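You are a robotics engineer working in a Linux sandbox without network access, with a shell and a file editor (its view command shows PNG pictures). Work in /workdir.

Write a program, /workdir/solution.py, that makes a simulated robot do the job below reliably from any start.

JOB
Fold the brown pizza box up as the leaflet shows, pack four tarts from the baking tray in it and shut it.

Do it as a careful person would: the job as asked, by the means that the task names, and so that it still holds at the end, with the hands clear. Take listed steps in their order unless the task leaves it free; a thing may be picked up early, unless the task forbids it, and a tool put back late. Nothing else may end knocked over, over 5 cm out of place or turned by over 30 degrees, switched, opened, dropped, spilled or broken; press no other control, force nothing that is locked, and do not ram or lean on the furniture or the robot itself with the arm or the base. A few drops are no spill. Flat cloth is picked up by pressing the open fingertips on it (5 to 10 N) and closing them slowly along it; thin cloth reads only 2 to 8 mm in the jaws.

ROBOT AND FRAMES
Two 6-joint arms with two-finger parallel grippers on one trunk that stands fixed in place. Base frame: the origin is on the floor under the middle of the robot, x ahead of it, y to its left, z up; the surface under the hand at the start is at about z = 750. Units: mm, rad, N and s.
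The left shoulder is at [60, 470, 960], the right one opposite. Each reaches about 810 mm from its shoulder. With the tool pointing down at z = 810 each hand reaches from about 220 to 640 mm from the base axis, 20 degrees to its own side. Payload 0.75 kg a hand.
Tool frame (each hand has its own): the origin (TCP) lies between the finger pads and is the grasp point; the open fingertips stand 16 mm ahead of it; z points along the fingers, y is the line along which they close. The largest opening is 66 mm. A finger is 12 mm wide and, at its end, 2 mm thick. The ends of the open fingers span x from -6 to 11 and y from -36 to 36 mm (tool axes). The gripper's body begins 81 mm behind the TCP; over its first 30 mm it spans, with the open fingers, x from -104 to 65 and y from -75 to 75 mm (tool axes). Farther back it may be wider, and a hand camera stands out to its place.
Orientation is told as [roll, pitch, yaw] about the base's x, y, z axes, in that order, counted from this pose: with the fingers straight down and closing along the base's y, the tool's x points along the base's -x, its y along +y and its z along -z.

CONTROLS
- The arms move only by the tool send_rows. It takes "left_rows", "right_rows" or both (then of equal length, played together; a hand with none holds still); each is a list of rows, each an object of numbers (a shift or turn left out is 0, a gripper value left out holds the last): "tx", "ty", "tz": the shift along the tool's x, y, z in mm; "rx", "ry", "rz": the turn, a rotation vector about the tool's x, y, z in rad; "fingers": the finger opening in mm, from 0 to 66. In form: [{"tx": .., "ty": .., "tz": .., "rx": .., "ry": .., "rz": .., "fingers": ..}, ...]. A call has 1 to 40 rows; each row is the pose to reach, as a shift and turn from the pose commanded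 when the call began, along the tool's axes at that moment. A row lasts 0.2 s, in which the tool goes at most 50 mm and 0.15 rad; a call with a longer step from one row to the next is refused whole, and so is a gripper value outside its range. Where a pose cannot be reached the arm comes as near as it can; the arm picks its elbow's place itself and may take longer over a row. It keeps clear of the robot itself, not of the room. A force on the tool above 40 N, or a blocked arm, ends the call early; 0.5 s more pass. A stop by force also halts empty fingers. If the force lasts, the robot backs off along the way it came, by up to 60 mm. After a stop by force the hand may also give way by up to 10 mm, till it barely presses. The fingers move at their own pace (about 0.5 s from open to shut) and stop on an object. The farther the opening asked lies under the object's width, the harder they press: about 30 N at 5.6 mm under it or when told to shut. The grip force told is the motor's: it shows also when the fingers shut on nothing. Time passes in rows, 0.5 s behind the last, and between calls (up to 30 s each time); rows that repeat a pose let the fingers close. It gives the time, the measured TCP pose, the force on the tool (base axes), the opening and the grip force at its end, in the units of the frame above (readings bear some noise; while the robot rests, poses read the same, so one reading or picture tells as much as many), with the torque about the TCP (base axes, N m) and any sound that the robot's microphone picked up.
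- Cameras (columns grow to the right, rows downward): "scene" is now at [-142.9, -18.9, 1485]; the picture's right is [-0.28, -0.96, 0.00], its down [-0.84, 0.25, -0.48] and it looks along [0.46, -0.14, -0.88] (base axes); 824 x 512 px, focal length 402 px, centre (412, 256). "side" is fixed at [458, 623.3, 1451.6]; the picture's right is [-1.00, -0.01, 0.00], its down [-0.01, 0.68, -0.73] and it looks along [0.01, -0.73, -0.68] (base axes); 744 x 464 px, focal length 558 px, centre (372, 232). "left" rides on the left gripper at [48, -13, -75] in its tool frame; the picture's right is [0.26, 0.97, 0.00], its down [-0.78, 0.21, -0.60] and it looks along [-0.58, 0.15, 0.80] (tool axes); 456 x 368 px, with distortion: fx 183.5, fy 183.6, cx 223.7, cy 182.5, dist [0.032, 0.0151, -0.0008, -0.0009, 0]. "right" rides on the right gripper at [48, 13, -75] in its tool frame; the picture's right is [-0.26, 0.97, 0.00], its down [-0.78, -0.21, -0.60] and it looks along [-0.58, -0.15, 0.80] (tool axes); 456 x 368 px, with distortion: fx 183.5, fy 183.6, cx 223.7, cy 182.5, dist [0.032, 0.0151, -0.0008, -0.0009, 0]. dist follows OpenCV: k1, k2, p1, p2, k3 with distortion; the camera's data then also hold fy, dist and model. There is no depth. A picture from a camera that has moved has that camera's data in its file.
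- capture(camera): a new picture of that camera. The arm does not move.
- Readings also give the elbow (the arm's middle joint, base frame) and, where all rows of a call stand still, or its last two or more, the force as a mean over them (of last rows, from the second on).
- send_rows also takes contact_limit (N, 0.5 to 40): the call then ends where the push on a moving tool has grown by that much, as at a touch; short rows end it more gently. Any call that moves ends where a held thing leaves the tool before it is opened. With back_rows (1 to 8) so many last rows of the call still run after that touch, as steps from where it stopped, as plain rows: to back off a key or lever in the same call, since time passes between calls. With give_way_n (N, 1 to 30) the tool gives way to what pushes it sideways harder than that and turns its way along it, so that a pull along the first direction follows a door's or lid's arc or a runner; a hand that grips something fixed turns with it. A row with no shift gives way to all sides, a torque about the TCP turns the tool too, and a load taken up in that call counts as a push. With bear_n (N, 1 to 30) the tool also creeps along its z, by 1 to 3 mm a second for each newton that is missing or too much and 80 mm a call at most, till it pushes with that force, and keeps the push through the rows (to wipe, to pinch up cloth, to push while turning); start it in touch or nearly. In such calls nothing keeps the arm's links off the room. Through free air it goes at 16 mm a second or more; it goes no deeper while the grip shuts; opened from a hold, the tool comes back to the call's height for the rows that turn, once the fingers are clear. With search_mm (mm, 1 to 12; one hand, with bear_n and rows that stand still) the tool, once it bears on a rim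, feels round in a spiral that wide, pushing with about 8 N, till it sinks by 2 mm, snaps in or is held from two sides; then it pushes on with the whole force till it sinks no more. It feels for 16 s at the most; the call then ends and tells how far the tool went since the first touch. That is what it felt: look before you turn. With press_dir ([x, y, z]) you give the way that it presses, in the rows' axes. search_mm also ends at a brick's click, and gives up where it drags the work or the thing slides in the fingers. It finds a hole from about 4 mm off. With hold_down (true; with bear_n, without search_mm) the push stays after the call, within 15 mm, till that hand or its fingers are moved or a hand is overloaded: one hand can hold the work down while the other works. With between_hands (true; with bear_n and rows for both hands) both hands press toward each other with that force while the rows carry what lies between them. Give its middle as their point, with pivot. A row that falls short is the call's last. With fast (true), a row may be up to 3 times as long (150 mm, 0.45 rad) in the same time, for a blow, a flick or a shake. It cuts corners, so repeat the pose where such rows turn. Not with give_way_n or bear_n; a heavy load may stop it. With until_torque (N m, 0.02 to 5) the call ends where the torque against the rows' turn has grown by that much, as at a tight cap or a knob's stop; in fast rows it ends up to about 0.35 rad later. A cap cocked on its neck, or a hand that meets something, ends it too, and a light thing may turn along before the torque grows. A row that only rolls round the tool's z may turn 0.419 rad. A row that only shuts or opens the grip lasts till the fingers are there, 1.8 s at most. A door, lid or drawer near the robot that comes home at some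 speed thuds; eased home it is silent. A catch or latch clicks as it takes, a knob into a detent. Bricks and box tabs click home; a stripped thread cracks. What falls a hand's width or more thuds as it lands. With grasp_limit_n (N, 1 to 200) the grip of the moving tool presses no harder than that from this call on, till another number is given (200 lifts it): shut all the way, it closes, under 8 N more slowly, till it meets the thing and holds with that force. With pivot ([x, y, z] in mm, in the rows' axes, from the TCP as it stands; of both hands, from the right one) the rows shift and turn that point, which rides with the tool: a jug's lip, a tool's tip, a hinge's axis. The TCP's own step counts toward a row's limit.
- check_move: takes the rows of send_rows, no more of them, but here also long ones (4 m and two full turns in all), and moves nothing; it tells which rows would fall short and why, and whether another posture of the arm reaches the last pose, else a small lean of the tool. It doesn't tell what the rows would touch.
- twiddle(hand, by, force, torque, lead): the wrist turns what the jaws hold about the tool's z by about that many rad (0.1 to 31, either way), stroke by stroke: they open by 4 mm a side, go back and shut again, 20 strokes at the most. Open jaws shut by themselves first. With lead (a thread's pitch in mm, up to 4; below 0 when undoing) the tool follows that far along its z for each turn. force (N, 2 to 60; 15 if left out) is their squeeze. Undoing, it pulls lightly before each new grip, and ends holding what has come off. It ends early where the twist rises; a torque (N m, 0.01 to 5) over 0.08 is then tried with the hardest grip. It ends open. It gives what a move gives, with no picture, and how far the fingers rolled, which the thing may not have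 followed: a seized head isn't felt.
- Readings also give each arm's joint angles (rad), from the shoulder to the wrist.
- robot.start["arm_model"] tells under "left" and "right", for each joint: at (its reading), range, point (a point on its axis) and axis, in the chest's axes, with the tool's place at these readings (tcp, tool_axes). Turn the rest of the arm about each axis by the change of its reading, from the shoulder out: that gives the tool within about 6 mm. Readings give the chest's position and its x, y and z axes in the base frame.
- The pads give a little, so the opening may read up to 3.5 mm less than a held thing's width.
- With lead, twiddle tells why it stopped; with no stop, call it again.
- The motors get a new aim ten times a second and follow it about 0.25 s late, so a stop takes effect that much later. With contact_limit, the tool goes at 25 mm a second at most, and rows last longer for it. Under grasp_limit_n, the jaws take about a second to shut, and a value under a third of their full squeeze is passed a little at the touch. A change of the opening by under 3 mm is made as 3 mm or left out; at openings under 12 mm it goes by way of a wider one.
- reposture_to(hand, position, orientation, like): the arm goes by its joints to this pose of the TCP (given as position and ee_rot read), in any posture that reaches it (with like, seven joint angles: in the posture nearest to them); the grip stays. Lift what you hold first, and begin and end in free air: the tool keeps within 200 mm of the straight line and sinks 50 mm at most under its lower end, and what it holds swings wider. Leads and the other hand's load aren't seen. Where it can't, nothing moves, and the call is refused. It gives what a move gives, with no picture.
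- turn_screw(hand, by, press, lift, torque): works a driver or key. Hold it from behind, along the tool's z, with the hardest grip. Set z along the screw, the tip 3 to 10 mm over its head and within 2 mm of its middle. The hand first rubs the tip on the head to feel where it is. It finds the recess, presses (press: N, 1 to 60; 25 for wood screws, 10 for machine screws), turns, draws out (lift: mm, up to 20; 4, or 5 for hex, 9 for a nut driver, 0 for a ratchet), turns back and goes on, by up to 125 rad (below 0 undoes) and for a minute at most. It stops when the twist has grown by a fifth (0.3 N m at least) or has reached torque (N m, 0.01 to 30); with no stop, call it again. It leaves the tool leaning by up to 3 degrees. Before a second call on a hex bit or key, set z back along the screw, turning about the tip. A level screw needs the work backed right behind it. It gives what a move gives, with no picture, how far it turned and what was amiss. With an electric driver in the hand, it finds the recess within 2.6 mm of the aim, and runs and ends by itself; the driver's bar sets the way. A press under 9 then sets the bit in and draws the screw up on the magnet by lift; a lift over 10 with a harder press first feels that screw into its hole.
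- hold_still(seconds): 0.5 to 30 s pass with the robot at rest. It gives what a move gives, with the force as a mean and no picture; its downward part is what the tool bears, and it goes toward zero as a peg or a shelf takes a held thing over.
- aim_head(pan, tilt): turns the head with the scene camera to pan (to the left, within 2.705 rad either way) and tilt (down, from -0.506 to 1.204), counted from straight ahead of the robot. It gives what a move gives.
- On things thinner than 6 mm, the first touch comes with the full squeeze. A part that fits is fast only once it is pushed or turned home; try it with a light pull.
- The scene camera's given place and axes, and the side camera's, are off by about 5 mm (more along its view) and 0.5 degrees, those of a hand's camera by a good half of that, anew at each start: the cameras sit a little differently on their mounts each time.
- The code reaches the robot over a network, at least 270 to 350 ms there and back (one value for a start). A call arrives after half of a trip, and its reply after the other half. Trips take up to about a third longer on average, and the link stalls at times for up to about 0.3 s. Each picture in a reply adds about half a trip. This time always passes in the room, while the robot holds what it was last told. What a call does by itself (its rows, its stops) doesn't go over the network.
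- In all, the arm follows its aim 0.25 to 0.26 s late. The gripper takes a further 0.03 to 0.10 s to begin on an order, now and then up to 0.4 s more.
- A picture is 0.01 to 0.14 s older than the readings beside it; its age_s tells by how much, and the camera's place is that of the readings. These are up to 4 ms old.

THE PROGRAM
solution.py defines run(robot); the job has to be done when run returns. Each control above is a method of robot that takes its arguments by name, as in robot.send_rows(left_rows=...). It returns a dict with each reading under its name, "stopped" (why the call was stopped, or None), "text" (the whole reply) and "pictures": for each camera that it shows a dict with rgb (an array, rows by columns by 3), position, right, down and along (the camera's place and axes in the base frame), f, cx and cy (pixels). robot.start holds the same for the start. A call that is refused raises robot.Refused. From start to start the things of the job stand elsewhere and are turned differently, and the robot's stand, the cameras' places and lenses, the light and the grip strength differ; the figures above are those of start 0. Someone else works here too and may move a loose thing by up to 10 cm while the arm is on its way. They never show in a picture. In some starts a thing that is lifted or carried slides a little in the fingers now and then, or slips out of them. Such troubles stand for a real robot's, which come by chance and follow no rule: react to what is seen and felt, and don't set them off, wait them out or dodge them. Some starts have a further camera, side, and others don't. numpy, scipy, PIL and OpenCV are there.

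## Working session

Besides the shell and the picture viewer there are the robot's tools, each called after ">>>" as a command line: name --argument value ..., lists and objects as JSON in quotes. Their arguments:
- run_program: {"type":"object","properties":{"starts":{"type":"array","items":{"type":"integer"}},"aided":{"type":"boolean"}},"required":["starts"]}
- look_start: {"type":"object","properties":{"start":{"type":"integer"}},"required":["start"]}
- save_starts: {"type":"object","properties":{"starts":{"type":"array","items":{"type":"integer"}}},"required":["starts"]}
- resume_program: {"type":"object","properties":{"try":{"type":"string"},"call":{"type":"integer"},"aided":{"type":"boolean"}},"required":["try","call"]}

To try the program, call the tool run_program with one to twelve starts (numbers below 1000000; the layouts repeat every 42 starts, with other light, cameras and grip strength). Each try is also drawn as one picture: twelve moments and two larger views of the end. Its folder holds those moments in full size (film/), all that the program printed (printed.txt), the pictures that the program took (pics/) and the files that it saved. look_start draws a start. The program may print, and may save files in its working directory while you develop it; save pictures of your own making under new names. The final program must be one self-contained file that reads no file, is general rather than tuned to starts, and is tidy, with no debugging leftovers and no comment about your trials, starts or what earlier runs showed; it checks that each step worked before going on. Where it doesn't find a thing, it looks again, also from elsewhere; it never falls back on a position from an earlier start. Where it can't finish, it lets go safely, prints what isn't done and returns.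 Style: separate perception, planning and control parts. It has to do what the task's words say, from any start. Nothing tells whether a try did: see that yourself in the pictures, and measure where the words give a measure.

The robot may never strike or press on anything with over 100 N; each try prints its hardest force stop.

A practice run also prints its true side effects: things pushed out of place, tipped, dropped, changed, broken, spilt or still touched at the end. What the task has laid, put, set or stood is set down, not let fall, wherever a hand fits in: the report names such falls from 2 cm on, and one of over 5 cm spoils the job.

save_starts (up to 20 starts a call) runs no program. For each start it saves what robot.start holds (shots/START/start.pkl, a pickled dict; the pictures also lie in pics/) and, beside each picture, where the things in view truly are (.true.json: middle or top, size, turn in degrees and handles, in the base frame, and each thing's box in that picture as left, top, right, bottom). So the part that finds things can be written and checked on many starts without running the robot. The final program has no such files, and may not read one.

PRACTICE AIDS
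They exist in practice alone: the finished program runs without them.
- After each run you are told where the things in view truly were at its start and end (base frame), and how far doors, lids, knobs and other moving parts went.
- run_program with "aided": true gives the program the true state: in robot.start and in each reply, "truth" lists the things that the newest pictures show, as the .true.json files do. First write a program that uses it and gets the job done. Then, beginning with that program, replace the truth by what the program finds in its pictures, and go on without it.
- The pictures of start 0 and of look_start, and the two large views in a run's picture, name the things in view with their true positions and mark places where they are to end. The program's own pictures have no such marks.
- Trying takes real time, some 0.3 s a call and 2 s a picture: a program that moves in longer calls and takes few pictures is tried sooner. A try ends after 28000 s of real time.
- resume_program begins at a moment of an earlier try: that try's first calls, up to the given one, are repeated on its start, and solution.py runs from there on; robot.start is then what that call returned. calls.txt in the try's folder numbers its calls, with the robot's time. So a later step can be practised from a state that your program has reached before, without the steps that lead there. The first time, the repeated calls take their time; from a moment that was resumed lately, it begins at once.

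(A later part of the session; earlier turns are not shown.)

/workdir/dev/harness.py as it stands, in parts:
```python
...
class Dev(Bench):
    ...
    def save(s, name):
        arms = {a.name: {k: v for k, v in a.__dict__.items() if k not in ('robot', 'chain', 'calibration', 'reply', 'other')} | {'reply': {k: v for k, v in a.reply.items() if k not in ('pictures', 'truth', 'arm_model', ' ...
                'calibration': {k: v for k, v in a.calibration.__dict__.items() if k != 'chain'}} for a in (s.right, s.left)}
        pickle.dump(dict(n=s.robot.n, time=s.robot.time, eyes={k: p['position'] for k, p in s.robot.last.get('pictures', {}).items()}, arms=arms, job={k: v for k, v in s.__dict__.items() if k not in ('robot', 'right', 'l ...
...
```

```bash
cd /workdir && cat > /tmp/ends.py <<'EOF'
import glob, sys
from PIL import Image, ImageDraw
run=sys.argv[1]
dirs=sorted(glob.glob(f'/workdir/runs/{run}_start*'))
W,H=400,230
M=Image.new('RGB',(W*4,2*H*((len(dirs)+3)//4)))
for i,d in enumerate(dirs):
    f=sorted(glob.glob(d+'/pics/*left.png'),key=lambda p:int(p.split('/')[-1].split('_')[0]))[-1]
    im=Image.open(f).convert('RGB').crop((90,90,330,228)).resize((W,H),Image.LANCZOS); ImageDraw.Draw(im).text((5,5),d.split('start')[-1],fill='yellow')
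    M.paste(im,(i%4*W,i//4*2*H))
    f=sorted(glob.glob(d+'/pics/*right.png'),key=lambda p:int(p.split('/')[-1].split('_')[0]))[-2]
    im=Image.open(f).convert('RGB').crop((48,30,408,237)).resize((W,H),Image.LANCZOS)
    M.paste(im,(i%4*W,i//4*2*H+H))
M.save('/tmp/ends.png')
EOF
python3 /tmp/ends.py 094
```

```text
(no output)
```

View /tmp/ends.png

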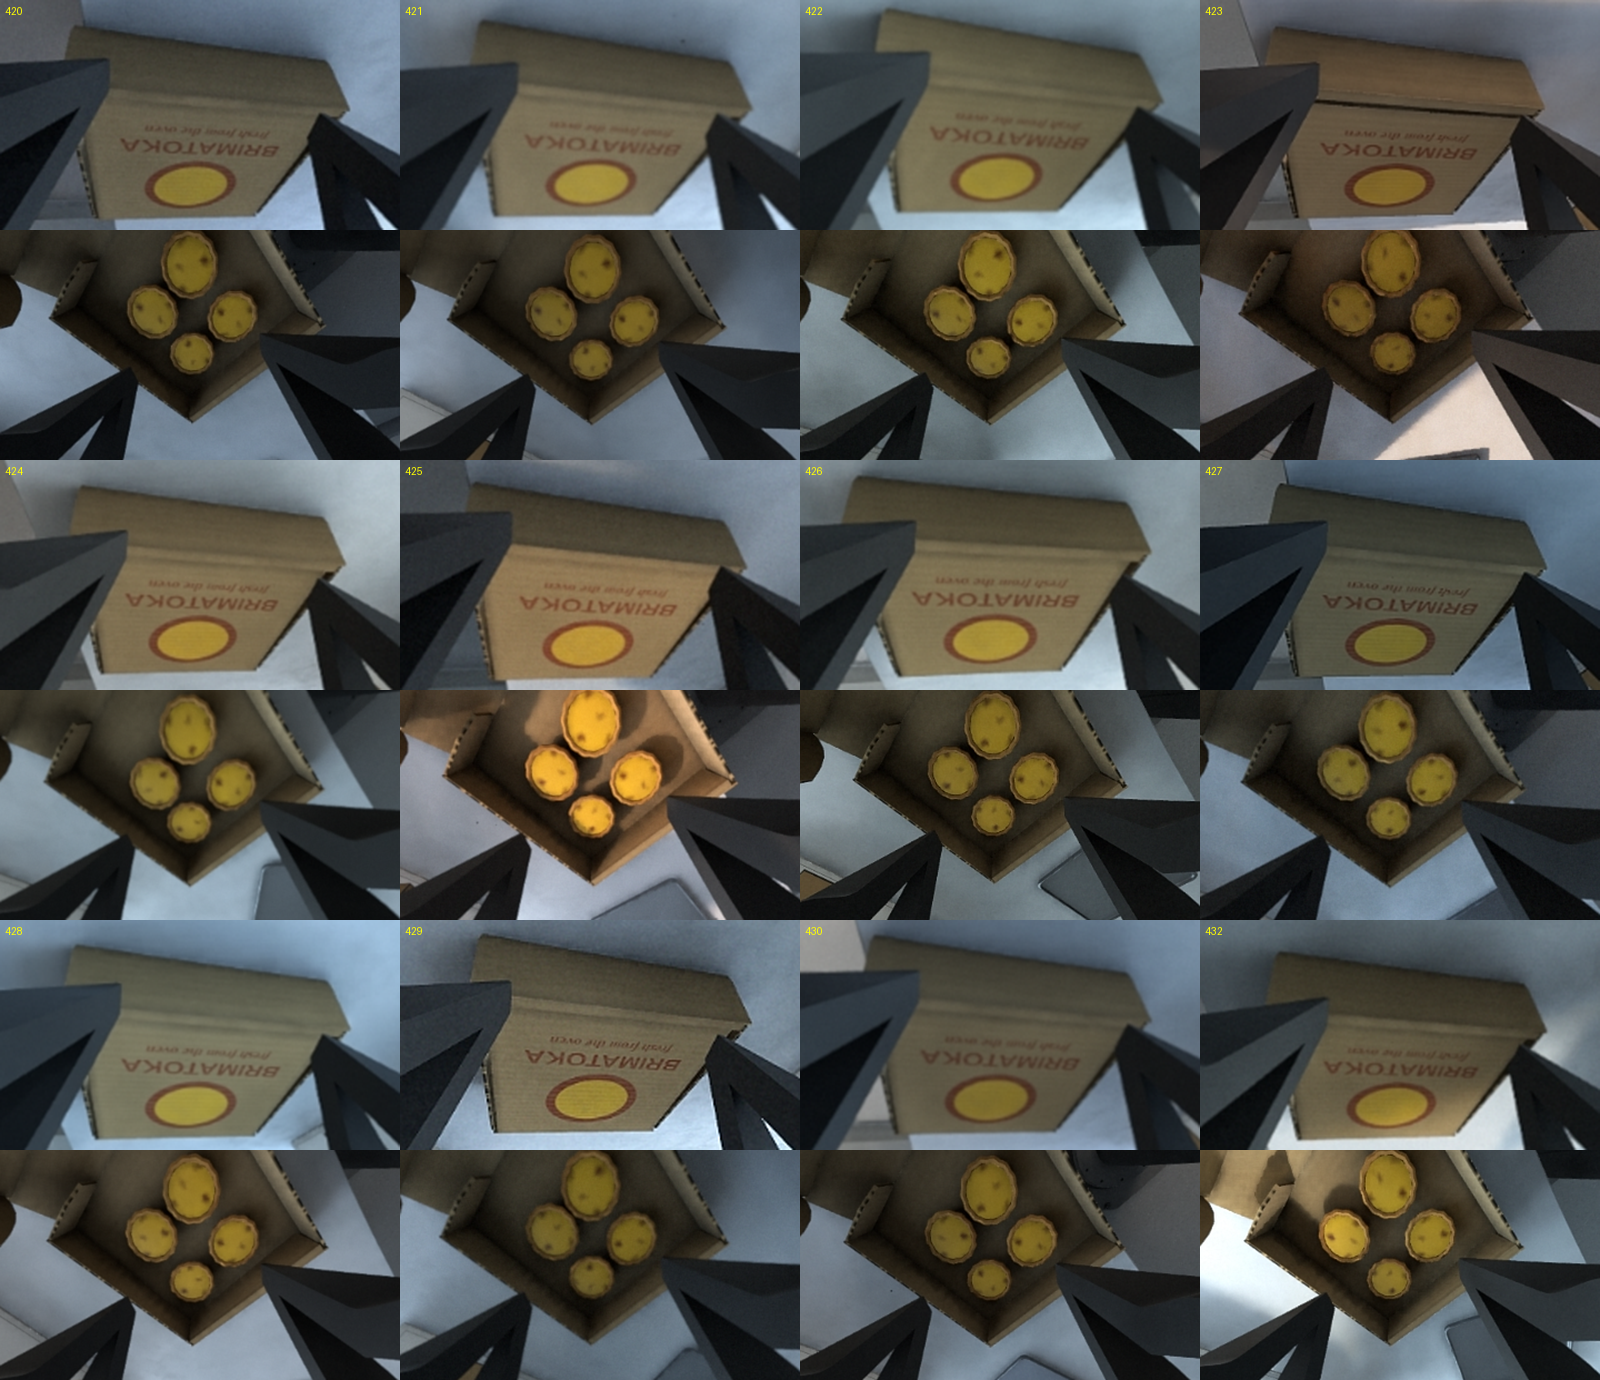

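>>> run_program --starts '[517,518,519,520,522,523,524,525,526,527,528,529]'

```text
start 517: the program ran to its end; ended at 1510 s after 630 calls; force stops 0; side effects: none; picture: runs/095_start517/film.png
truly, at the start (base frame, mm): brown pizza box middle [357.0, -168.0, 751.0], turned 160.0 degrees; tart middle [405.0, 185.0, 764.0], turned -109.0 degrees; brown pizza box inside top [357.0, -169.0, 753.0], turned 160.0 degrees; tart middle [484.0, 158.0, 764.0], turned -9.0 degrees; tart middle [378.0, 106.0, 764.0], turned -59.0 degrees; tart middle [457.0, 79.0, 764.0], turned 41.0 degrees; baking tray middle [431.0, 132.0, 754.0], turned -109.0 degrees; brown pizza box right side middle [253.0, -129.0, 751.0], turned to 0.0 degrees (shut 90.0, open 0.0); brown pizza box right front ear middle [294.0, -19.0, 751.0], turned to -0.0 degrees (shut 90.0, open 0.0); brown pizza box front wall middle [397.0, -59.0, 751.0], turned to -0.0 degrees (shut 90.0, open 0.0); brown pizza box inner wall middle [416.0, -8.0, 751.0], turned to -0.0 degrees (shut 90.0, open 0.0); brown pizza box right back ear middle [214.0, -238.0, 751.0], turned to 0.0 degrees (shut 90.0, open 0.0); brown pizza box wall top middle [407.0, -33.0, 751.0], turned to -0.0 degrees (shut 90.0, open 0.0); brown pizza box back wall middle [317.0, -276.0, 751.0], turned to -0.0 degrees (shut 90.0, open 0.0); brown pizza box left side middle [461.0, -206.0, 751.0], turned to 0.0 degrees (shut 90.0, open 0.0); brown pizza box left front ear middle [502.0, -96.0, 751.0], turned to -0.0 degrees (shut 90.0, open 0.0)
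truly, at the end (base frame, mm): brown pizza box middle [341.0, -176.0, 751.0], turned -179.0 degrees; tart middle [306.0, -204.0, 763.0], turned -74.0 degrees; brown pizza box inside top [341.0, -177.0, 753.0], turned -179.0 degrees; tart middle [364.0, -202.0, 763.0], turned 111.0 degrees; tart middle [371.0, -139.0, 763.0], turned -133.0 degrees; tart middle [307.0, -138.0, 763.0], turned -36.0 degrees; red towel middle [316.0, 490.0, 771.0], its own corners [[346.0, 541.0, 751.0], [360.0, 427.0, 751.0], [314.0, 452.0, 787.0], [289.0, 596.0, 751.0]], 27% lying open; baking tray middle [431.0, 132.0, 754.0], turned -109.0 degrees; brown pizza box right back ear middle [283.0, -265.0, 776.0], turned to 89.4 degrees (shut 90.0, open 0.0); brown pizza box back wall middle [342.0, -268.0, 776.0], turned to 87.5 degrees (shut 90.0, open 0.0); brown pizza box left back ear middle [402.0, -263.0, 776.0], turned to 89.4 degrees (shut 90.0, open 0.0)
truly, parts that move: brown pizza box right side turns from 90 (shut) to 0 (open) degrees: 0 at the start, 0 to 143.8 on the way, 89.7 at the end; brown pizza box right front ear turns from 90 (shut) to 0 (open) degrees: -0 at the start, -16.7 to 149.3 on the way, 89.6 at the end; brown pizza box front wall turns from 90 (shut) to 0 (open) degrees: -0 at the start, -0.5 to 90.6 on the way, 89.4 at the end; brown pizza box inner wall turns from 90 (shut) to 0 (open) degrees: -0 at the start, -0 to 155 on the way, 88.6 at the end; brown pizza box right back ear turns from 90 (shut) to 0 (open) degrees: 0 at the start, -17.1 to 150.3 on the way, 89.4 at the end; brown pizza box wall top turns from 90 (shut) to 0 (open) degrees: -0 at the start, -0 to 95.1 on the way, 90.6 at the end; brown pizza box back wall turns from 90 (shut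) to 0 (open) degrees: -0 at the start, -3.4 to 90.5 on the way, 87.5 at the end; brown pizza box left side turns from 90 (shut) to 0 (open) degrees: 0 at the start, 0 to 138.5 on the way, 89.5 at the end
The box is folded, packed with four tarts and shut.

start 518: the program ran to its end; ended at 1640 s after 666 calls; force stops 1, the hardest at 40 N; side effects: none; picture: runs/095_start518/film.png
truly, at the start (base frame, mm): brown pizza box middle [409.0, -345.0, 751.0], turned -152.0 degrees; tart middle [371.0, -13.0, 764.0], turned 38.0 degrees; brown pizza box inside top [410.0, -347.0, 753.0], turned -152.0 degrees; tart middle [438.0, 39.0, 764.0], turned 88.0 degrees; tart middle [320.0, 54.0, 764.0], turned 138.0 degrees; tart middle [386.0, 105.0, 764.0], turned -172.0 degrees; baking tray middle [379.0, 46.0, 754.0], turned 38.0 degrees; brown pizza box front wall middle [355.0, -243.0, 751.0], turned to -0.0 degrees (shut 90.0, open 0.0); brown pizza box right side middle [311.0, -397.0, 751.0], turned to 0.0 degrees (shut 90.0, open 0.0); brown pizza box right front ear middle [257.0, -293.0, 751.0], turned to -0.0 degrees (shut 90.0, open 0.0); brown pizza box wall top middle [343.0, -219.0, 751.0], turned to -0.0 degrees (shut 90.0, open 0.0); brown pizza box inner wall middle [330.0, -195.0, 751.0], turned to 0.0 degrees (shut 90.0, open 0.0); brown pizza box left side middle [507.0, -294.0, 751.0], turned to 0.0 degrees (shut 90.0, open 0.0); brown pizza box left front ear middle [452.0, -190.0, 751.0], turned to -0.0 degrees (shut 90.0, open 0.0); brown pizza box back wall middle [463.0, -448.0, 751.0], turned to -0.0 degrees (shut 90.0, open 0.0); brown pizza box right back ear middle [365.0, -499.0, 751.0], turned to 0.0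 degrees (shut 90.0, open 0.0)
truly, at the end (base frame, mm): brown pizza box middle [359.0, -201.0, 751.0], turned 177.0 degrees; tart middle [328.0, -225.0, 763.0], turned 24.0 degrees; brown pizza box inside top [359.0, -202.0, 753.0], turned 177.0 degrees; tart middle [390.0, -229.0, 763.0], turned -153.0 degrees; tart middle [392.0, -164.0, 763.0], turned 69.0 degrees; tart middle [327.0, -163.0, 763.0], turned 160.0 degrees; red towel middle [366.0, 340.0, 771.0], its own corners [[396.0, 391.0, 751.0], [410.0, 277.0, 751.0], [364.0, 302.0, 787.0], [339.0, 446.0, 751.0]], 27% lying open; brown pizza box right back ear middle [296.0, -286.0, 775.0], turned to 89.5 degrees (shut 90.0, open 0.0); brown pizza box back wall middle [355.0, -293.0, 776.0], turned to 87.5 degrees (shut 90.0, open 0.0); brown pizza box left back ear middle [415.0, -292.0, 776.0], turned to 89.4 degrees (shut 90.0, open 0.0)
truly, parts that move: brown pizza box front wall turns from 90 (shut) to 0 (open) degrees: -0 at the start, -0.2 to 90.6 on the way, 89.4 at the end; brown pizza box right side turns from 90 (shut) to 0 (open) degrees: 0 at the start, 0 to 139.3 on the way, 90.7 at the end; brown pizza box right front ear turns from 90 (shut) to 0 (open) degrees: -0 at the start, -9.9 to 150 on the way, 89.6 at the end; brown pizza box wall top turns from 90 (shut) to 0 (open) degrees: -0 at the start, -0.9 to 95.1 on the way, 92.1 at the end; brown pizza box inner wall turns from 90 (shut) to 0 (open) degrees: 0 at the start, 0 to 155.2 on the way, 87.2 at the end; brown pizza box left side turns from 90 (shut) to 0 (open) degrees: 0 at the start, 0 to 137.4 on the way, 89.5 at the end; brown pizza box left front ear turns from 90 (shut) to 0 (open) degrees: -0 at the start, -4.2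 to 150.3 on the way, 89.6 at the end; brown pizza box back wall turns from 90 (shut) to 0 (open) degrees: -0 at the start, -1.4 to 90.5 on the way, 87.5 at the end
Setback: the right arm was stopped in row 23 (right hand): the force on the tool passed its limit at 40 N (the readings are from after the stop); the commanded pose is now the measured one.
The box is folded, packed with four tarts and shut.

start 519: the program ran to its end; ended at 1633 s after 684 calls; force stops 0; side effects: none; picture: runs/095_start519/film.png
truly, at the start (base frame, mm): brown pizza box middle [439.0, -242.0, 751.0], turned 161.0 degrees; tart middle [420.0, 64.0, 764.0], turned -43.0 degrees; brown pizza box inside top [438.0, -244.0, 753.0], turned 161.0 degrees; tart middle [477.0, 125.0, 764.0], turned 57.0 degrees; tart middle [538.0, 68.0, 764.0], turned 107.0 degrees; tart middle [481.0, 7.0, 764.0], turned 7.0 degrees; baking tray middle [479.0, 66.0, 754.0], turned -43.0 degrees; brown pizza box right side middle [334.0, -205.0, 751.0], turned to 0.0 degrees (shut 90.0, open 0.0); brown pizza box right front ear middle [374.0, -95.0, 751.0], turned to -0.0 degrees (shut 90.0, open 0.0); brown pizza box right back ear middle [296.0, -314.0, 751.0], turned to 0.0 degrees (shut 90.0, open 0.0); brown pizza box back wall middle [400.0, -351.0, 751.0], turned to -0.0 degrees (shut 90.0, open 0.0); brown pizza box inner wall middle [495.0, -82.0, 751.0], turned to 0.0 degrees (shut 90.0, open 0.0); brown pizza box front wall middle [477.0, -133.0, 751.0], turned to -0.0 degrees (shut 90.0, open 0.0); red towel middle [366.0, 390.0, 771.0], its own corners [[396.0, 441.0, 751.0], [410.0, 327.0, 751.0], [364.0, 352.0, 787.0], [339.0, 496.0, 751.0]], 27% lying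 open; brown pizza box wall top middle [486.0, -107.0, 751.0], turned to -0.0 degrees (shut 90.0, open 0.0); brown pizza box left side middle [543.0, -279.0, 751.0], turned to 0.0 degrees (shut 90.0, open 0.0)
truly, at the end (base frame, mm): brown pizza box middle [366.0, -200.0, 751.0], turned 177.0 degrees; tart middle [331.0, -225.0, 763.0], turned -16.0 degrees; brown pizza box inside top [366.0, -202.0, 753.0], turned 177.0 degrees; tart middle [399.0, -166.0, 763.0], turned 76.0 degrees; tart middle [340.0, -161.0, 763.0], turned 27.0 degrees; red towel middle [366.0, 390.0, 771.0], its own corners [[396.0, 441.0, 751.0], [410.0, 327.0, 751.0], [364.0, 352.0, 787.0], [339.0, 496.0, 751.0]], 27% lying open; brown pizza box right back ear middle [301.0, -285.0, 776.0], turned to 89.4 degrees (shut 90.0, open 0.0); brown pizza box back wall middle [360.0, -293.0, 776.0], turned to 87.5 degrees (shut 90.0, open 0.0); brown pizza box left back ear middle [420.0, -292.0, 776.0], turned to 89.4 degrees (shut 90.0, open 0.0)
truly, parts that move: brown pizza box right side turns from 90 (shut) to 0 (open) degrees: 0 at the start, 0 to 146.4 on the way, 89.7 at the end; brown pizza box right front ear turns from 90 (shut) to 0 (open) degrees: -0 at the start, -27.9 to 149 on the way, 89.6 at the end; brown pizza box right back ear turns from 90 (shut) to 0 (open) degrees: 0 at the start, -27.9 to 148.6 on the way, 89.4 at the end; brown pizza box back wall turns from 90 (shut) to 0 (open) degrees: -0 at the start, -0.4 to 90.5 on the way, 87.5 at the end; brown pizza box inner wall turns from 90 (shut) to 0 (open) degrees: 0 at the start, 0 to 154.9 on the way, 88.4 at the end; brown pizza box front wall turns from 90 (shut) to 0 (open) degrees: -0 at the start, -0.4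 to 90.6 on the way, 89.4 at the end; brown pizza box wall top turns from 90 (shut) to 0 (open) degrees: -0 at the start, -0 to 95.1 on the way, 91.2 at the end; brown pizza box left side turns from 90 (shut) to 0 (open) degrees: 0 at the start, 0 to 139.9 on the way, 89.6 at the end
The box is folded, packed with four tarts and shut.

start 520: the program ran to its end; ended at 1490 s after 595 calls; force stops 0; side effects: none; picture: runs/095_start520/film.png
truly, at the start (base frame, mm): brown pizza box middle [392.0, -313.0, 751.0], turned -171.0 degrees; tart middle [376.0, 13.0, 764.0], turned -173.0 degrees; brown pizza box inside top [392.0, -315.0, 753.0], turned -171.0 degrees; tart middle [464.0, 93.0, 764.0], turned 137.0 degrees; tart middle [380.0, 97.0, 764.0], turned -123.0 degrees; tart middle [460.0, 9.0, 764.0], turned 87.0 degrees; baking tray middle [420.0, 53.0, 754.0], turned 87.0 degrees; brown pizza box left side middle [501.0, -296.0, 751.0], turned to 0.0 degrees (shut 90.0, open 0.0); brown pizza box left back ear middle [518.0, -410.0, 751.0], turned to 0.0 degrees (shut 90.0, open 0.0); brown pizza box back wall middle [409.0, -428.0, 751.0], turned to -0.0 degrees (shut 90.0, open 0.0); brown pizza box left front ear middle [483.0, -180.0, 751.0], turned to -0.0 degrees (shut 90.0, open 0.0); brown pizza box front wall middle [374.0, -199.0, 751.0], turned to -0.0 degrees (shut 90.0, open 0.0); brown pizza box inner wall middle [366.0, -145.0, 751.0], turned to 0.0 degrees (shut 90.0, open 0.0); brown pizza box wall top middle [370.0, -172.0, 751.0], turned to -0.0 degrees (shut 90.0, open 0.0); brown pizza box right side middle [282.0, -330.0, 751.0], turned to 0.0 degrees (shut 90.0, open 0.0); brown pizza box right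 back ear middle [300.0, -444.0, 751.0], turned to 0.0 degrees (shut 90.0, open 0.0)
truly, at the end (base frame, mm): brown pizza box middle [338.0, -197.0, 751.0], turned 175.0 degrees; tart middle [300.0, -225.0, 763.0], turned 171.0 degrees; brown pizza box inside top [338.0, -199.0, 753.0], turned 175.0 degrees; tart middle [365.0, -226.0, 763.0], turned 152.0 degrees; tart middle [370.0, -164.0, 763.0], turned -142.0 degrees; tart middle [307.0, -161.0, 763.0], turned 111.0 degrees; red towel middle [316.0, 390.0, 771.0], its own corners [[346.0, 441.0, 751.0], [360.0, 327.0, 751.0], [314.0, 352.0, 787.0], [289.0, 496.0, 751.0]], 27% lying open; brown pizza box back wall middle [331.0, -289.0, 776.0], turned to 88.0 degrees (shut 90.0, open 0.0); brown pizza box right back ear middle [272.0, -281.0, 775.0], turned to 89.5 degrees (shut 90.0, open 0.0); brown pizza box left back ear middle [390.0, -291.0, 776.0], turned to 89.4 degrees (shut 90.0, open 0.0)
truly, parts that move: brown pizza box left side turns from 90 (shut) to 0 (open) degrees: 0 at the start, 0 to 139.5 on the way, 89.5 at the end; brown pizza box left back ear turns from 90 (shut) to 0 (open) degrees: 0 at the start, -7.4 to 149.3 on the way, 89.4 at the end; brown pizza box back wall turns from 90 (shut) to 0 (open) degrees: -0 at the start, -0.3 to 90.5 on the way, 88 at the end; brown pizza box left front ear turns from 90 (shut) to 0 (open) degrees: -0 at the start, -7.1 to 149 on the way, 89.6 at the end; brown pizza box front wall turns from 90 (shut) to 0 (open) degrees: -0 at the start, -0.3 to 90.6 on the way, 89.4 at the end; brown pizza box inner wall turns from 90 (shut) to 0 (open) degrees: 0 at the start, 0 to 148.5 on the way, 86.6 at the end; brown pizza box wall top turns from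 90 (shut) to 0 (open) degrees: -0 at the start, -0.1 to 95.1 on the way, 91.8 at the end; brown pizza box right side turns from 90 (shut) to 0 (open) degrees: 0 at the start, 0 to 147.4 on the way, 90.1 at the end
Setback: a tart is not where it was seen.
The box is folded, packed with four tarts and shut.

start 522: the program ran to its end; ended at 1569 s after 618 calls; force stops 0; side effects: none; picture: runs/095_start522/film.png
truly, at the start (base frame, mm): brown pizza box middle [503.0, -144.0, 751.0], turned -171.0 degrees; tart middle [506.0, 162.0, 764.0], turned -18.0 degrees; brown pizza box inside top [503.0, -146.0, 753.0], turned -171.0 degrees; tart middle [488.0, 244.0, 764.0], turned -118.0 degrees; tart middle [570.0, 262.0, 764.0], turned -168.0 degrees; tart middle [588.0, 180.0, 764.0], turned -68.0 degrees; brown pizza box right front ear middle [376.0, -45.0, 751.0], turned to -0.0 degrees (shut 90.0, open 0.0); baking tray middle [538.0, 212.0, 754.0], turned -168.0 degrees; brown pizza box right side middle [393.0, -161.0, 751.0], turned to 0.0 degrees (shut 90.0, open 0.0); brown pizza box inner wall middle [477.0, 24.0, 751.0], turned to 0.0 degrees (shut 90.0, open 0.0); brown pizza box front wall middle [485.0, -30.0, 751.0], turned to -0.0 degrees (shut 90.0, open 0.0); brown pizza box wall top middle [481.0, -3.0, 751.0], turned to -0.0 degrees (shut 90.0, open 0.0); red towel middle [466.0, 490.0, 771.0], its own corners [[496.0, 540.0, 751.0], [510.0, 427.0, 751.0], [464.0, 452.0, 787.0], [439.0, 596.0, 751.0]], 27% lying open; brown pizza box right back ear middle [411.0, -275.0, 751.0], turned to 0.0 degrees (shut 90.0, open 0.0); brown pizza box left front ear middle [594.0, -11.0, 751.0], turned to -0.0 degrees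 (shut 90.0, open 0.0); brown pizza box back wall middle [520.0, -259.0, 751.0], turned to -0.0 degrees (shut 90.0, open 0.0)
truly, at the end (base frame, mm): brown pizza box middle [398.0, -193.0, 751.0], turned 178.0 degrees; tart middle [369.0, -218.0, 763.0], turned -53.0 degrees; brown pizza box inside top [398.0, -195.0, 753.0], turned 178.0 degrees; tart middle [425.0, -219.0, 763.0], turned -69.0 degrees; tart middle [432.0, -156.0, 763.0], turned -106.0 degrees; tart middle [374.0, -152.0, 763.0], turned 144.0 degrees; red towel middle [466.0, 490.0, 771.0], its own corners [[496.0, 540.0, 751.0], [510.0, 427.0, 751.0], [464.0, 452.0, 787.0], [439.0, 596.0, 751.0]], 27% lying open; baking tray middle [538.0, 212.0, 754.0], turned -168.0 degrees; brown pizza box right back ear middle [335.0, -280.0, 775.0], turned to 89.4 degrees (shut 90.0, open 0.0); brown pizza box back wall middle [395.0, -286.0, 776.0], turned to 87.4 degrees (shut 90.0, open 0.0); brown pizza box left back ear middle [454.0, -284.0, 776.0], turned to 89.4 degrees (shut 90.0, open 0.0)
truly, parts that move: brown pizza box right front ear turns from 90 (shut) to 0 (open) degrees: -0 at the start, -4.1 to 150.2 on the way, 89.6 at the end; brown pizza box right side turns from 90 (shut) to 0 (open) degrees: 0 at the start, 0 to 136.5 on the way, 90.2 at the end; brown pizza box inner wall turns from 90 (shut) to 0 (open) degrees: 0 at the start, -0.1 to 155 on the way, 87.3 at the end; brown pizza box front wall turns from 90 (shut) to 0 (open) degrees: -0 at the start, -0.2 to 90.6 on the way, 89.4 at the end; brown pizza box wall top turns from 90 (shut) to 0 (open) degrees: -0 at the start, -0 to 95.1 on the way, 92 at the end; brown pizza box right back ear turns from 90 (shut) to 0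 (open) degrees: 0 at the start, -4 to 150.4 on the way, 89.4 at the end; brown pizza box left front ear turns from 90 (shut) to 0 (open) degrees: -0 at the start, -8.9 to 145.3 on the way, 89.6 at the end; brown pizza box back wall turns from 90 (shut) to 0 (open) degrees: -0 at the start, -2.4 to 90.5 on the way, 87.4 at the end
The box is folded, packed with four tarts and shut.

start 523: the program ran to its end; ended at 1661 s after 687 calls; force stops 0; side effects: none; picture: runs/095_start523/film.png
truly, at the start (base frame, mm): brown pizza box middle [364.0, -155.0, 751.0], turned 165.0 degrees; tart middle [466.0, 161.0, 764.0], turned -20.0 degrees; brown pizza box inside top [364.0, -157.0, 753.0], turned 165.0 degrees; tart middle [516.0, 269.0, 764.0], turned 30.0 degrees; tart middle [437.0, 240.0, 764.0], turned -70.0 degrees; tart middle [545.0, 190.0, 764.0], turned 80.0 degrees; baking tray middle [491.0, 215.0, 754.0], turned -70.0 degrees; brown pizza box inner wall middle [407.0, 9.0, 751.0], turned to 0.0 degrees (shut 90.0, open 0.0); brown pizza box right side middle [257.0, -128.0, 751.0], turned to -0.0 degrees (shut 90.0, open 0.0); brown pizza box right front ear middle [286.0, -14.0, 751.0], turned to -0.0 degrees (shut 90.0, open 0.0); brown pizza box wall top middle [400.0, -17.0, 751.0], turned to -0.0 degrees (shut 90.0, open 0.0); brown pizza box front wall middle [393.0, -43.0, 751.0], turned to -0.0 degrees (shut 90.0, open 0.0); brown pizza box right back ear middle [228.0, -239.0, 751.0], turned to 0.0 degrees (shut 90.0, open 0.0); red towel middle [366.0, 490.0, 771.0], its own corners [[396.0, 541.0, 751.0], [410.0, 427.0, 751.0], [364.0, 452.0, 787.0], [339.0, 596.0, 751.0]], 27% lying open; brown pizza box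 back wall middle [335.0, -268.0, 751.0], turned to -0.0 degrees (shut 90.0, open 0.0); brown pizza box left side middle [471.0, -183.0, 751.0], turned to 0.0 degrees (shut 90.0, open 0.0)
truly, at the end (base frame, mm): brown pizza box middle [349.0, -186.0, 751.0], turned 179.0 degrees; tart middle [320.0, -210.0, 763.0], turned -53.0 degrees; brown pizza box inside top [349.0, -188.0, 753.0], turned 179.0 degrees; tart middle [374.0, -212.0, 763.0], turned -15.0 degrees; tart middle [385.0, -151.0, 763.0], turned 42.0 degrees; tart middle [323.0, -147.0, 763.0], turned -13.0 degrees; red towel middle [366.0, 490.0, 771.0], its own corners [[396.0, 541.0, 751.0], [410.0, 427.0, 751.0], [364.0, 452.0, 787.0], [339.0, 596.0, 751.0]], 27% lying open; baking tray middle [491.0, 215.0, 754.0], turned -70.0 degrees; brown pizza box right back ear middle [287.0, -273.0, 776.0], turned to 89.4 degrees (shut 90.0, open 0.0); brown pizza box back wall middle [347.0, -279.0, 776.0], turned to 87.5 degrees (shut 90.0, open 0.0); brown pizza box left back ear middle [407.0, -276.0, 776.0], turned to 89.4 degrees (shut 90.0, open 0.0)
truly, parts that move: brown pizza box inner wall turns from 90 (shut) to 0 (open) degrees: 0 at the start, -0.1 to 150.5 on the way, 88.2 at the end; brown pizza box right side turns from 90 (shut) to 0 (open) degrees: -0 at the start, -0 to 145.3 on the way, 89.6 at the end; brown pizza box right front ear turns from 90 (shut) to 0 (open) degrees: -0 at the start, -25.2 to 150.5 on the way, 89.6 at the end; brown pizza box wall top turns from 90 (shut) to 0 (open) degrees: -0 at the start, -0.1 to 95.1 on the way, 91.2 at the end; brown pizza box front wall turns from 90 (shut) to 0 (open) degrees: -0 at the start, -0.5 to 90.6 on the way, 89.4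 at the end; brown pizza box right back ear turns from 90 (shut) to 0 (open) degrees: 0 at the start, -25.2 to 149.5 on the way, 89.4 at the end; brown pizza box back wall turns from 90 (shut) to 0 (open) degrees: -0 at the start, -3.1 to 90.5 on the way, 87.5 at the end; brown pizza box left side turns from 90 (shut) to 0 (open) degrees: 0 at the start, 0 to 137.9 on the way, 89.6 at the end
The box is folded, packed with four tarts and shut.

start 524: the program ran to its end; ended at 1605 s after 681 calls; force stops 0; side effects: none; picture: runs/095_start524/film.png
truly, at the start (base frame, mm): brown pizza box middle [403.0, -201.0, 751.0], turned 153.0 degrees; tart middle [370.0, 91.0, 764.0], turned 28.0 degrees; brown pizza box inside top [402.0, -203.0, 753.0], turned 153.0 degrees; tart middle [331.0, 165.0, 764.0], turned 128.0 degrees; tart middle [445.0, 130.0, 764.0], turned 78.0 degrees; tart middle [406.0, 204.0, 764.0], turned 178.0 degrees; baking tray middle [388.0, 147.0, 754.0], turned 28.0 degrees; brown pizza box right side middle [304.0, -151.0, 751.0], turned to 0.0 degrees (shut 90.0, open 0.0); brown pizza box right front ear middle [358.0, -46.0, 751.0], turned to -0.0 degrees (shut 90.0, open 0.0); brown pizza box back wall middle [350.0, -304.0, 751.0], turned to -0.0 degrees (shut 90.0, open 0.0); brown pizza box inner wall middle [480.0, -50.0, 751.0], turned to 0.0 degrees (shut 90.0, open 0.0); brown pizza box right back ear middle [252.0, -253.0, 751.0], turned to 0.0 degrees (shut 90.0, open 0.0); brown pizza box front wall middle [456.0, -98.0, 751.0], turned to -0.0 degrees (shut 90.0, open 0.0); brown pizza box left side middle [502.0, -252.0, 751.0], turned to 0.0 degrees (shut 90.0, open 0.0); brown pizza box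 wall top middle [468.0, -74.0, 751.0], turned to -0.0 degrees (shut 90.0, open 0.0); brown pizza box left back ear middle [449.0, -354.0, 751.0], turned to 0.0 degrees (shut 90.0, open 0.0)
truly, at the end (base frame, mm): brown pizza box middle [355.0, -199.0, 751.0], turned 177.0 degrees; tart middle [326.0, -221.0, 763.0], turned 9.0 degrees; brown pizza box inside top [355.0, -200.0, 753.0], turned 177.0 degrees; tart middle [381.0, -227.0, 763.0], turned -164.0 degrees; tart middle [390.0, -161.0, 763.0], turned 49.0 degrees; tart middle [327.0, -158.0, 763.0], turned 144.0 degrees; red towel middle [366.0, 440.0, 771.0], its own corners [[396.0, 491.0, 751.0], [410.0, 377.0, 751.0], [364.0, 402.0, 787.0], [339.0, 546.0, 751.0]], 27% lying open; baking tray middle [388.0, 147.0, 754.0], turned 28.0 degrees; brown pizza box right back ear middle [290.0, -284.0, 775.0], turned to 89.4 degrees (shut 90.0, open 0.0); brown pizza box back wall middle [350.0, -291.0, 776.0], turned to 87.1 degrees (shut 90.0, open 0.0); brown pizza box left back ear middle [409.0, -290.0, 776.0], turned to 89.4 degrees (shut 90.0, open 0.0)
truly, parts that move: brown pizza box right side turns from 90 (shut) to 0 (open) degrees: 0 at the start, 0 to 142 on the way, 89.9 at the end; brown pizza box right front ear turns from 90 (shut) to 0 (open) degrees: -0 at the start, -16.5 to 149.6 on the way, 89.6 at the end; brown pizza box back wall turns from 90 (shut) to 0 (open) degrees: -0 at the start, -4.1 to 90.5 on the way, 87.1 at the end; brown pizza box inner wall turns from 90 (shut) to 0 (open) degrees: 0 at the start, -0.1 to 155 on the way, 86.5 at the end; brown pizza box right back ear turns from 90 (shut) to 0 (open) degrees: 0 at the start, -16.5 to 150.4 on the way, 89.4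 at the end; brown pizza box front wall turns from 90 (shut) to 0 (open) degrees: -0 at the start, -0.6 to 91.2 on the way, 89.4 at the end; brown pizza box left side turns from 90 (shut) to 0 (open) degrees: 0 at the start, 0 to 138.8 on the way, 89.5 at the end; brown pizza box wall top turns from 90 (shut) to 0 (open) degrees: -0 at the start, -0.1 to 95.1 on the way, 92.6 at the end
The box is folded, packed with four tarts and shut.

start 525: the program ran to its end; ended at 1676 s after 686 calls; force stops 1, the hardest at 40 N; side effects: none; picture: runs/095_start525/film.png
truly, at the start (base frame, mm): brown pizza box middle [302.0, -155.0, 751.0], turned -169.0 degrees; tart middle [372.0, 148.0, 764.0], turned -24.0 degrees; brown pizza box inside top [303.0, -156.0, 753.0], turned -169.0 degrees; tart middle [456.0, 157.0, 764.0], turned -74.0 degrees; tart middle [363.0, 231.0, 764.0], turned -124.0 degrees; tart middle [447.0, 240.0, 764.0], turned -174.0 degrees; baking tray middle [409.0, 194.0, 754.0], turned -174.0 degrees; brown pizza box front wall middle [281.0, -41.0, 751.0], turned to -0.0 degrees (shut 90.0, open 0.0); square bowl middle [710.0, 330.0, 921.0], turned -90.0 degrees; brown pizza box wall top middle [276.0, -14.0, 751.0], turned to -0.0 degrees (shut 90.0, open 0.0); brown pizza box inner wall middle [271.0, 13.0, 751.0], turned to 0.0 degrees (shut 90.0, open 0.0); brown pizza box right front ear middle [172.0, -60.0, 751.0], turned to -0.0 degrees (shut 90.0, open 0.0); brown pizza box left front ear middle [389.0, -19.0, 751.0], turned to -0.0 degrees (shut 90.0, open 0.0); brown pizza box right side middle [194.0, -175.0, 751.0], turned to 0.0 degrees (shut 90.0, open 0.0); brown pizza box left side middle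 [411.0, -134.0, 751.0], turned to 0.0 degrees (shut 90.0, open 0.0); red towel middle [316.0, 540.0, 771.0], its own corners [[346.0, 591.0, 751.0], [360.0, 477.0, 751.0], [314.0, 502.0, 787.0], [289.0, 646.0, 751.0]], 27% lying open
truly, at the end (base frame, mm): brown pizza box middle [357.0, -197.0, 751.0], turned 177.0 degrees; tart middle [326.0, -220.0, 763.0], turned -42.0 degrees; brown pizza box inside top [357.0, -198.0, 753.0], turned 177.0 degrees; tart middle [386.0, -223.0, 763.0], turned -15.0 degrees; tart middle [393.0, -161.0, 763.0], turned -156.0 degrees; tart middle [329.0, -158.0, 763.0], turned 145.0 degrees; red towel middle [316.0, 540.0, 771.0], its own corners [[346.0, 591.0, 751.0], [360.0, 477.0, 751.0], [314.0, 502.0, 787.0], [289.0, 646.0, 751.0]], 27% lying open; baking tray middle [409.0, 194.0, 754.0], turned -174.0 degrees; brown pizza box right back ear middle [293.0, -281.0, 776.0], turned to 89.4 degrees (shut 90.0, open 0.0); brown pizza box back wall middle [352.0, -289.0, 776.0], turned to 87.5 degrees (shut 90.0, open 0.0); brown pizza box left back ear middle [412.0, -288.0, 776.0], turned to 89.4 degrees (shut 90.0, open 0.0); square bowl middle [710.0, 330.0, 921.0], turned -90.0 degrees; square bowl middle [732.0, 458.0, 922.0], turned -108.0 degrees
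truly, parts that move: brown pizza box front wall turns from 90 (shut) to 0 (open) degrees: -0 at the start, -0.2 to 91.6 on the way, 89.4 at the end; brown pizza box wall top turns from 90 (shut) to 0 (open) degrees: -0 at the start, -0 to 95.1 on the way, 91.7 at the end; brown pizza box inner wall turns from 90 (shut) to 0 (open) degrees: 0 at the start, 0 to 149.6 on the way, 87.7 at the end; brown pizza box right front ear turns from 90 (shut) to 0 (open) degrees: -0 at the start, -22.9 to 148 on the way, 89.6 at the end; brown pizza box left front ear turns from 90 (shut) to 0 (open) degrees: -0 at the start, -1.2 to 149.9 on the way, 89.6 at the end; brown pizza box right side turns from 90 (shut) to 0 (open) degrees: 0 at the start, 0 to 144.4 on the way, 89.8 at the end; brown pizza box left side turns from 90 (shut) to 0 (open) degrees: 0 at the start, 0 to 134 on the way, 89.6 at the end; brown pizza box back wall turns from 90 (shut) to 0 (open) degrees: -0 at the start, -2.2 to 90.5 on the way, 87.5 at the end
Setback: the right arm was stopped in row 12 (right hand): the force on the tool passed its limit at 40 N (the readings are from after the stop); the commanded pose is now the measured one.
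Setback: a tart is not where it was seen.
The box is folded, packed with four tarts and shut.

start 526: the program ran to its end; ended at 1493 s after 630 calls; force stops 0; side effects: none; picture: runs/095_start526/film.png
truly, at the start (base frame, mm): brown pizza box middle [324.0, -253.0, 751.0], turned 159.0 degrees; tart middle [325.0, 127.0, 764.0], turned 35.0 degrees; brown pizza box inside top [323.0, -254.0, 753.0], turned 159.0 degrees; tart middle [277.0, 196.0, 764.0], turned 135.0 degrees; tart middle [394.0, 175.0, 764.0], turned 85.0 degrees; tart middle [346.0, 244.0, 764.0], turned -175.0 degrees; brown pizza box front wall middle [366.0, -145.0, 751.0], turned to -0.0 degrees (shut 90.0, open 0.0); brown pizza box wall top middle [376.0, -119.0, 751.0], turned to -0.0 degrees (shut 90.0, open 0.0); brown pizza box right front ear middle [263.0, -103.0, 751.0], turned to -0.0 degrees (shut 90.0, open 0.0); brown pizza box inner wall middle [386.0, -94.0, 751.0], turned to 0.0 degrees (shut 90.0, open 0.0); brown pizza box right side middle [221.0, -213.0, 751.0], turned to 0.0 degrees (shut 90.0, open 0.0); baking tray middle [335.0, 186.0, 754.0], turned 35.0 degrees; brown pizza box left front ear middle [469.0, -183.0, 751.0], turned to -0.0 degrees (shut 90.0, open 0.0); brown pizza box left side middle [427.0, -293.0, 751.0], turned to 0.0 degrees (shut 90.0, open 0.0); brown pizza box back wall middle [282.0, -361.0, 751.0], turned to -0.0 degrees (shut 90.0, open 0.0); brown pizza box right back ear middle [179.0, -320.0, 751.0], turned to 0.0 degrees (shut 90.0, open 0.0)
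truly, at the end (base frame, mm): brown pizza box middle [358.0, -187.0, 751.0], turned 178.0 degrees; tart middle [327.0, -213.0, 763.0], turned 17.0 degrees; tart middle [385.0, -215.0, 763.0], turned -153.0 degrees; tart middle [392.0, -151.0, 763.0], turned 21.0 degrees; tart middle [331.0, -149.0, 763.0], turned 154.0 degrees; red towel middle [316.0, 440.0, 771.0], its own corners [[346.0, 491.0, 751.0], [360.0, 377.0, 751.0], [314.0, 402.0, 787.0], [289.0, 546.0, 751.0]], 27% lying open; baking tray middle [335.0, 186.0, 754.0], turned 35.0 degrees; brown pizza box back wall middle [354.0, -280.0, 776.0], turned to 87.4 degrees (shut 90.0, open 0.0); brown pizza box left back ear middle [414.0, -278.0, 776.0], turned to 89.4 degrees (shut 90.0, open 0.0)
truly, parts that move: brown pizza box front wall turns from 90 (shut) to 0 (open) degrees: -0 at the start, -0.2 to 90.6 on the way, 89.4 at the end; brown pizza box wall top turns from 90 (shut) to 0 (open) degrees: -0 at the start, -0.3 to 95.1 on the way, 91.8 at the end; brown pizza box right front ear turns from 90 (shut) to 0 (open) degrees: -0 at the start, -13.7 to 149.9 on the way, 89.6 at the end; brown pizza box inner wall turns from 90 (shut) to 0 (open) degrees: 0 at the start, 0 to 152.1 on the way, 87.4 at the end; brown pizza box right side turns from 90 (shut) to 0 (open) degrees: 0 at the start, 0 to 141.1 on the way, 90.1 at the end; brown pizza box left front ear turns from 90 (shut) to 0 (open) degrees: -0 at the start, -2.5 to 148.6 on the way, 89.6 at the end; brown pizza box left side turns from 90 (shut) to 0 (open) degrees: 0 at the start, 0 to 136.3 on the way, 89.5 at the end; brown pizza box back wall turns from 90 (shut) to 0 (open) degrees: -0 at the start, -3.3 to 90.5 on the way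, 87.4 at the end
Setback: a tart is not where it was seen.
The box is folded, packed with four tarts and shut.

start 527: the program ran to its end; ended at 1676 s after 681 calls; force stops 1, the hardest at 40 N; side effects: none; picture: runs/095_start527/film.png
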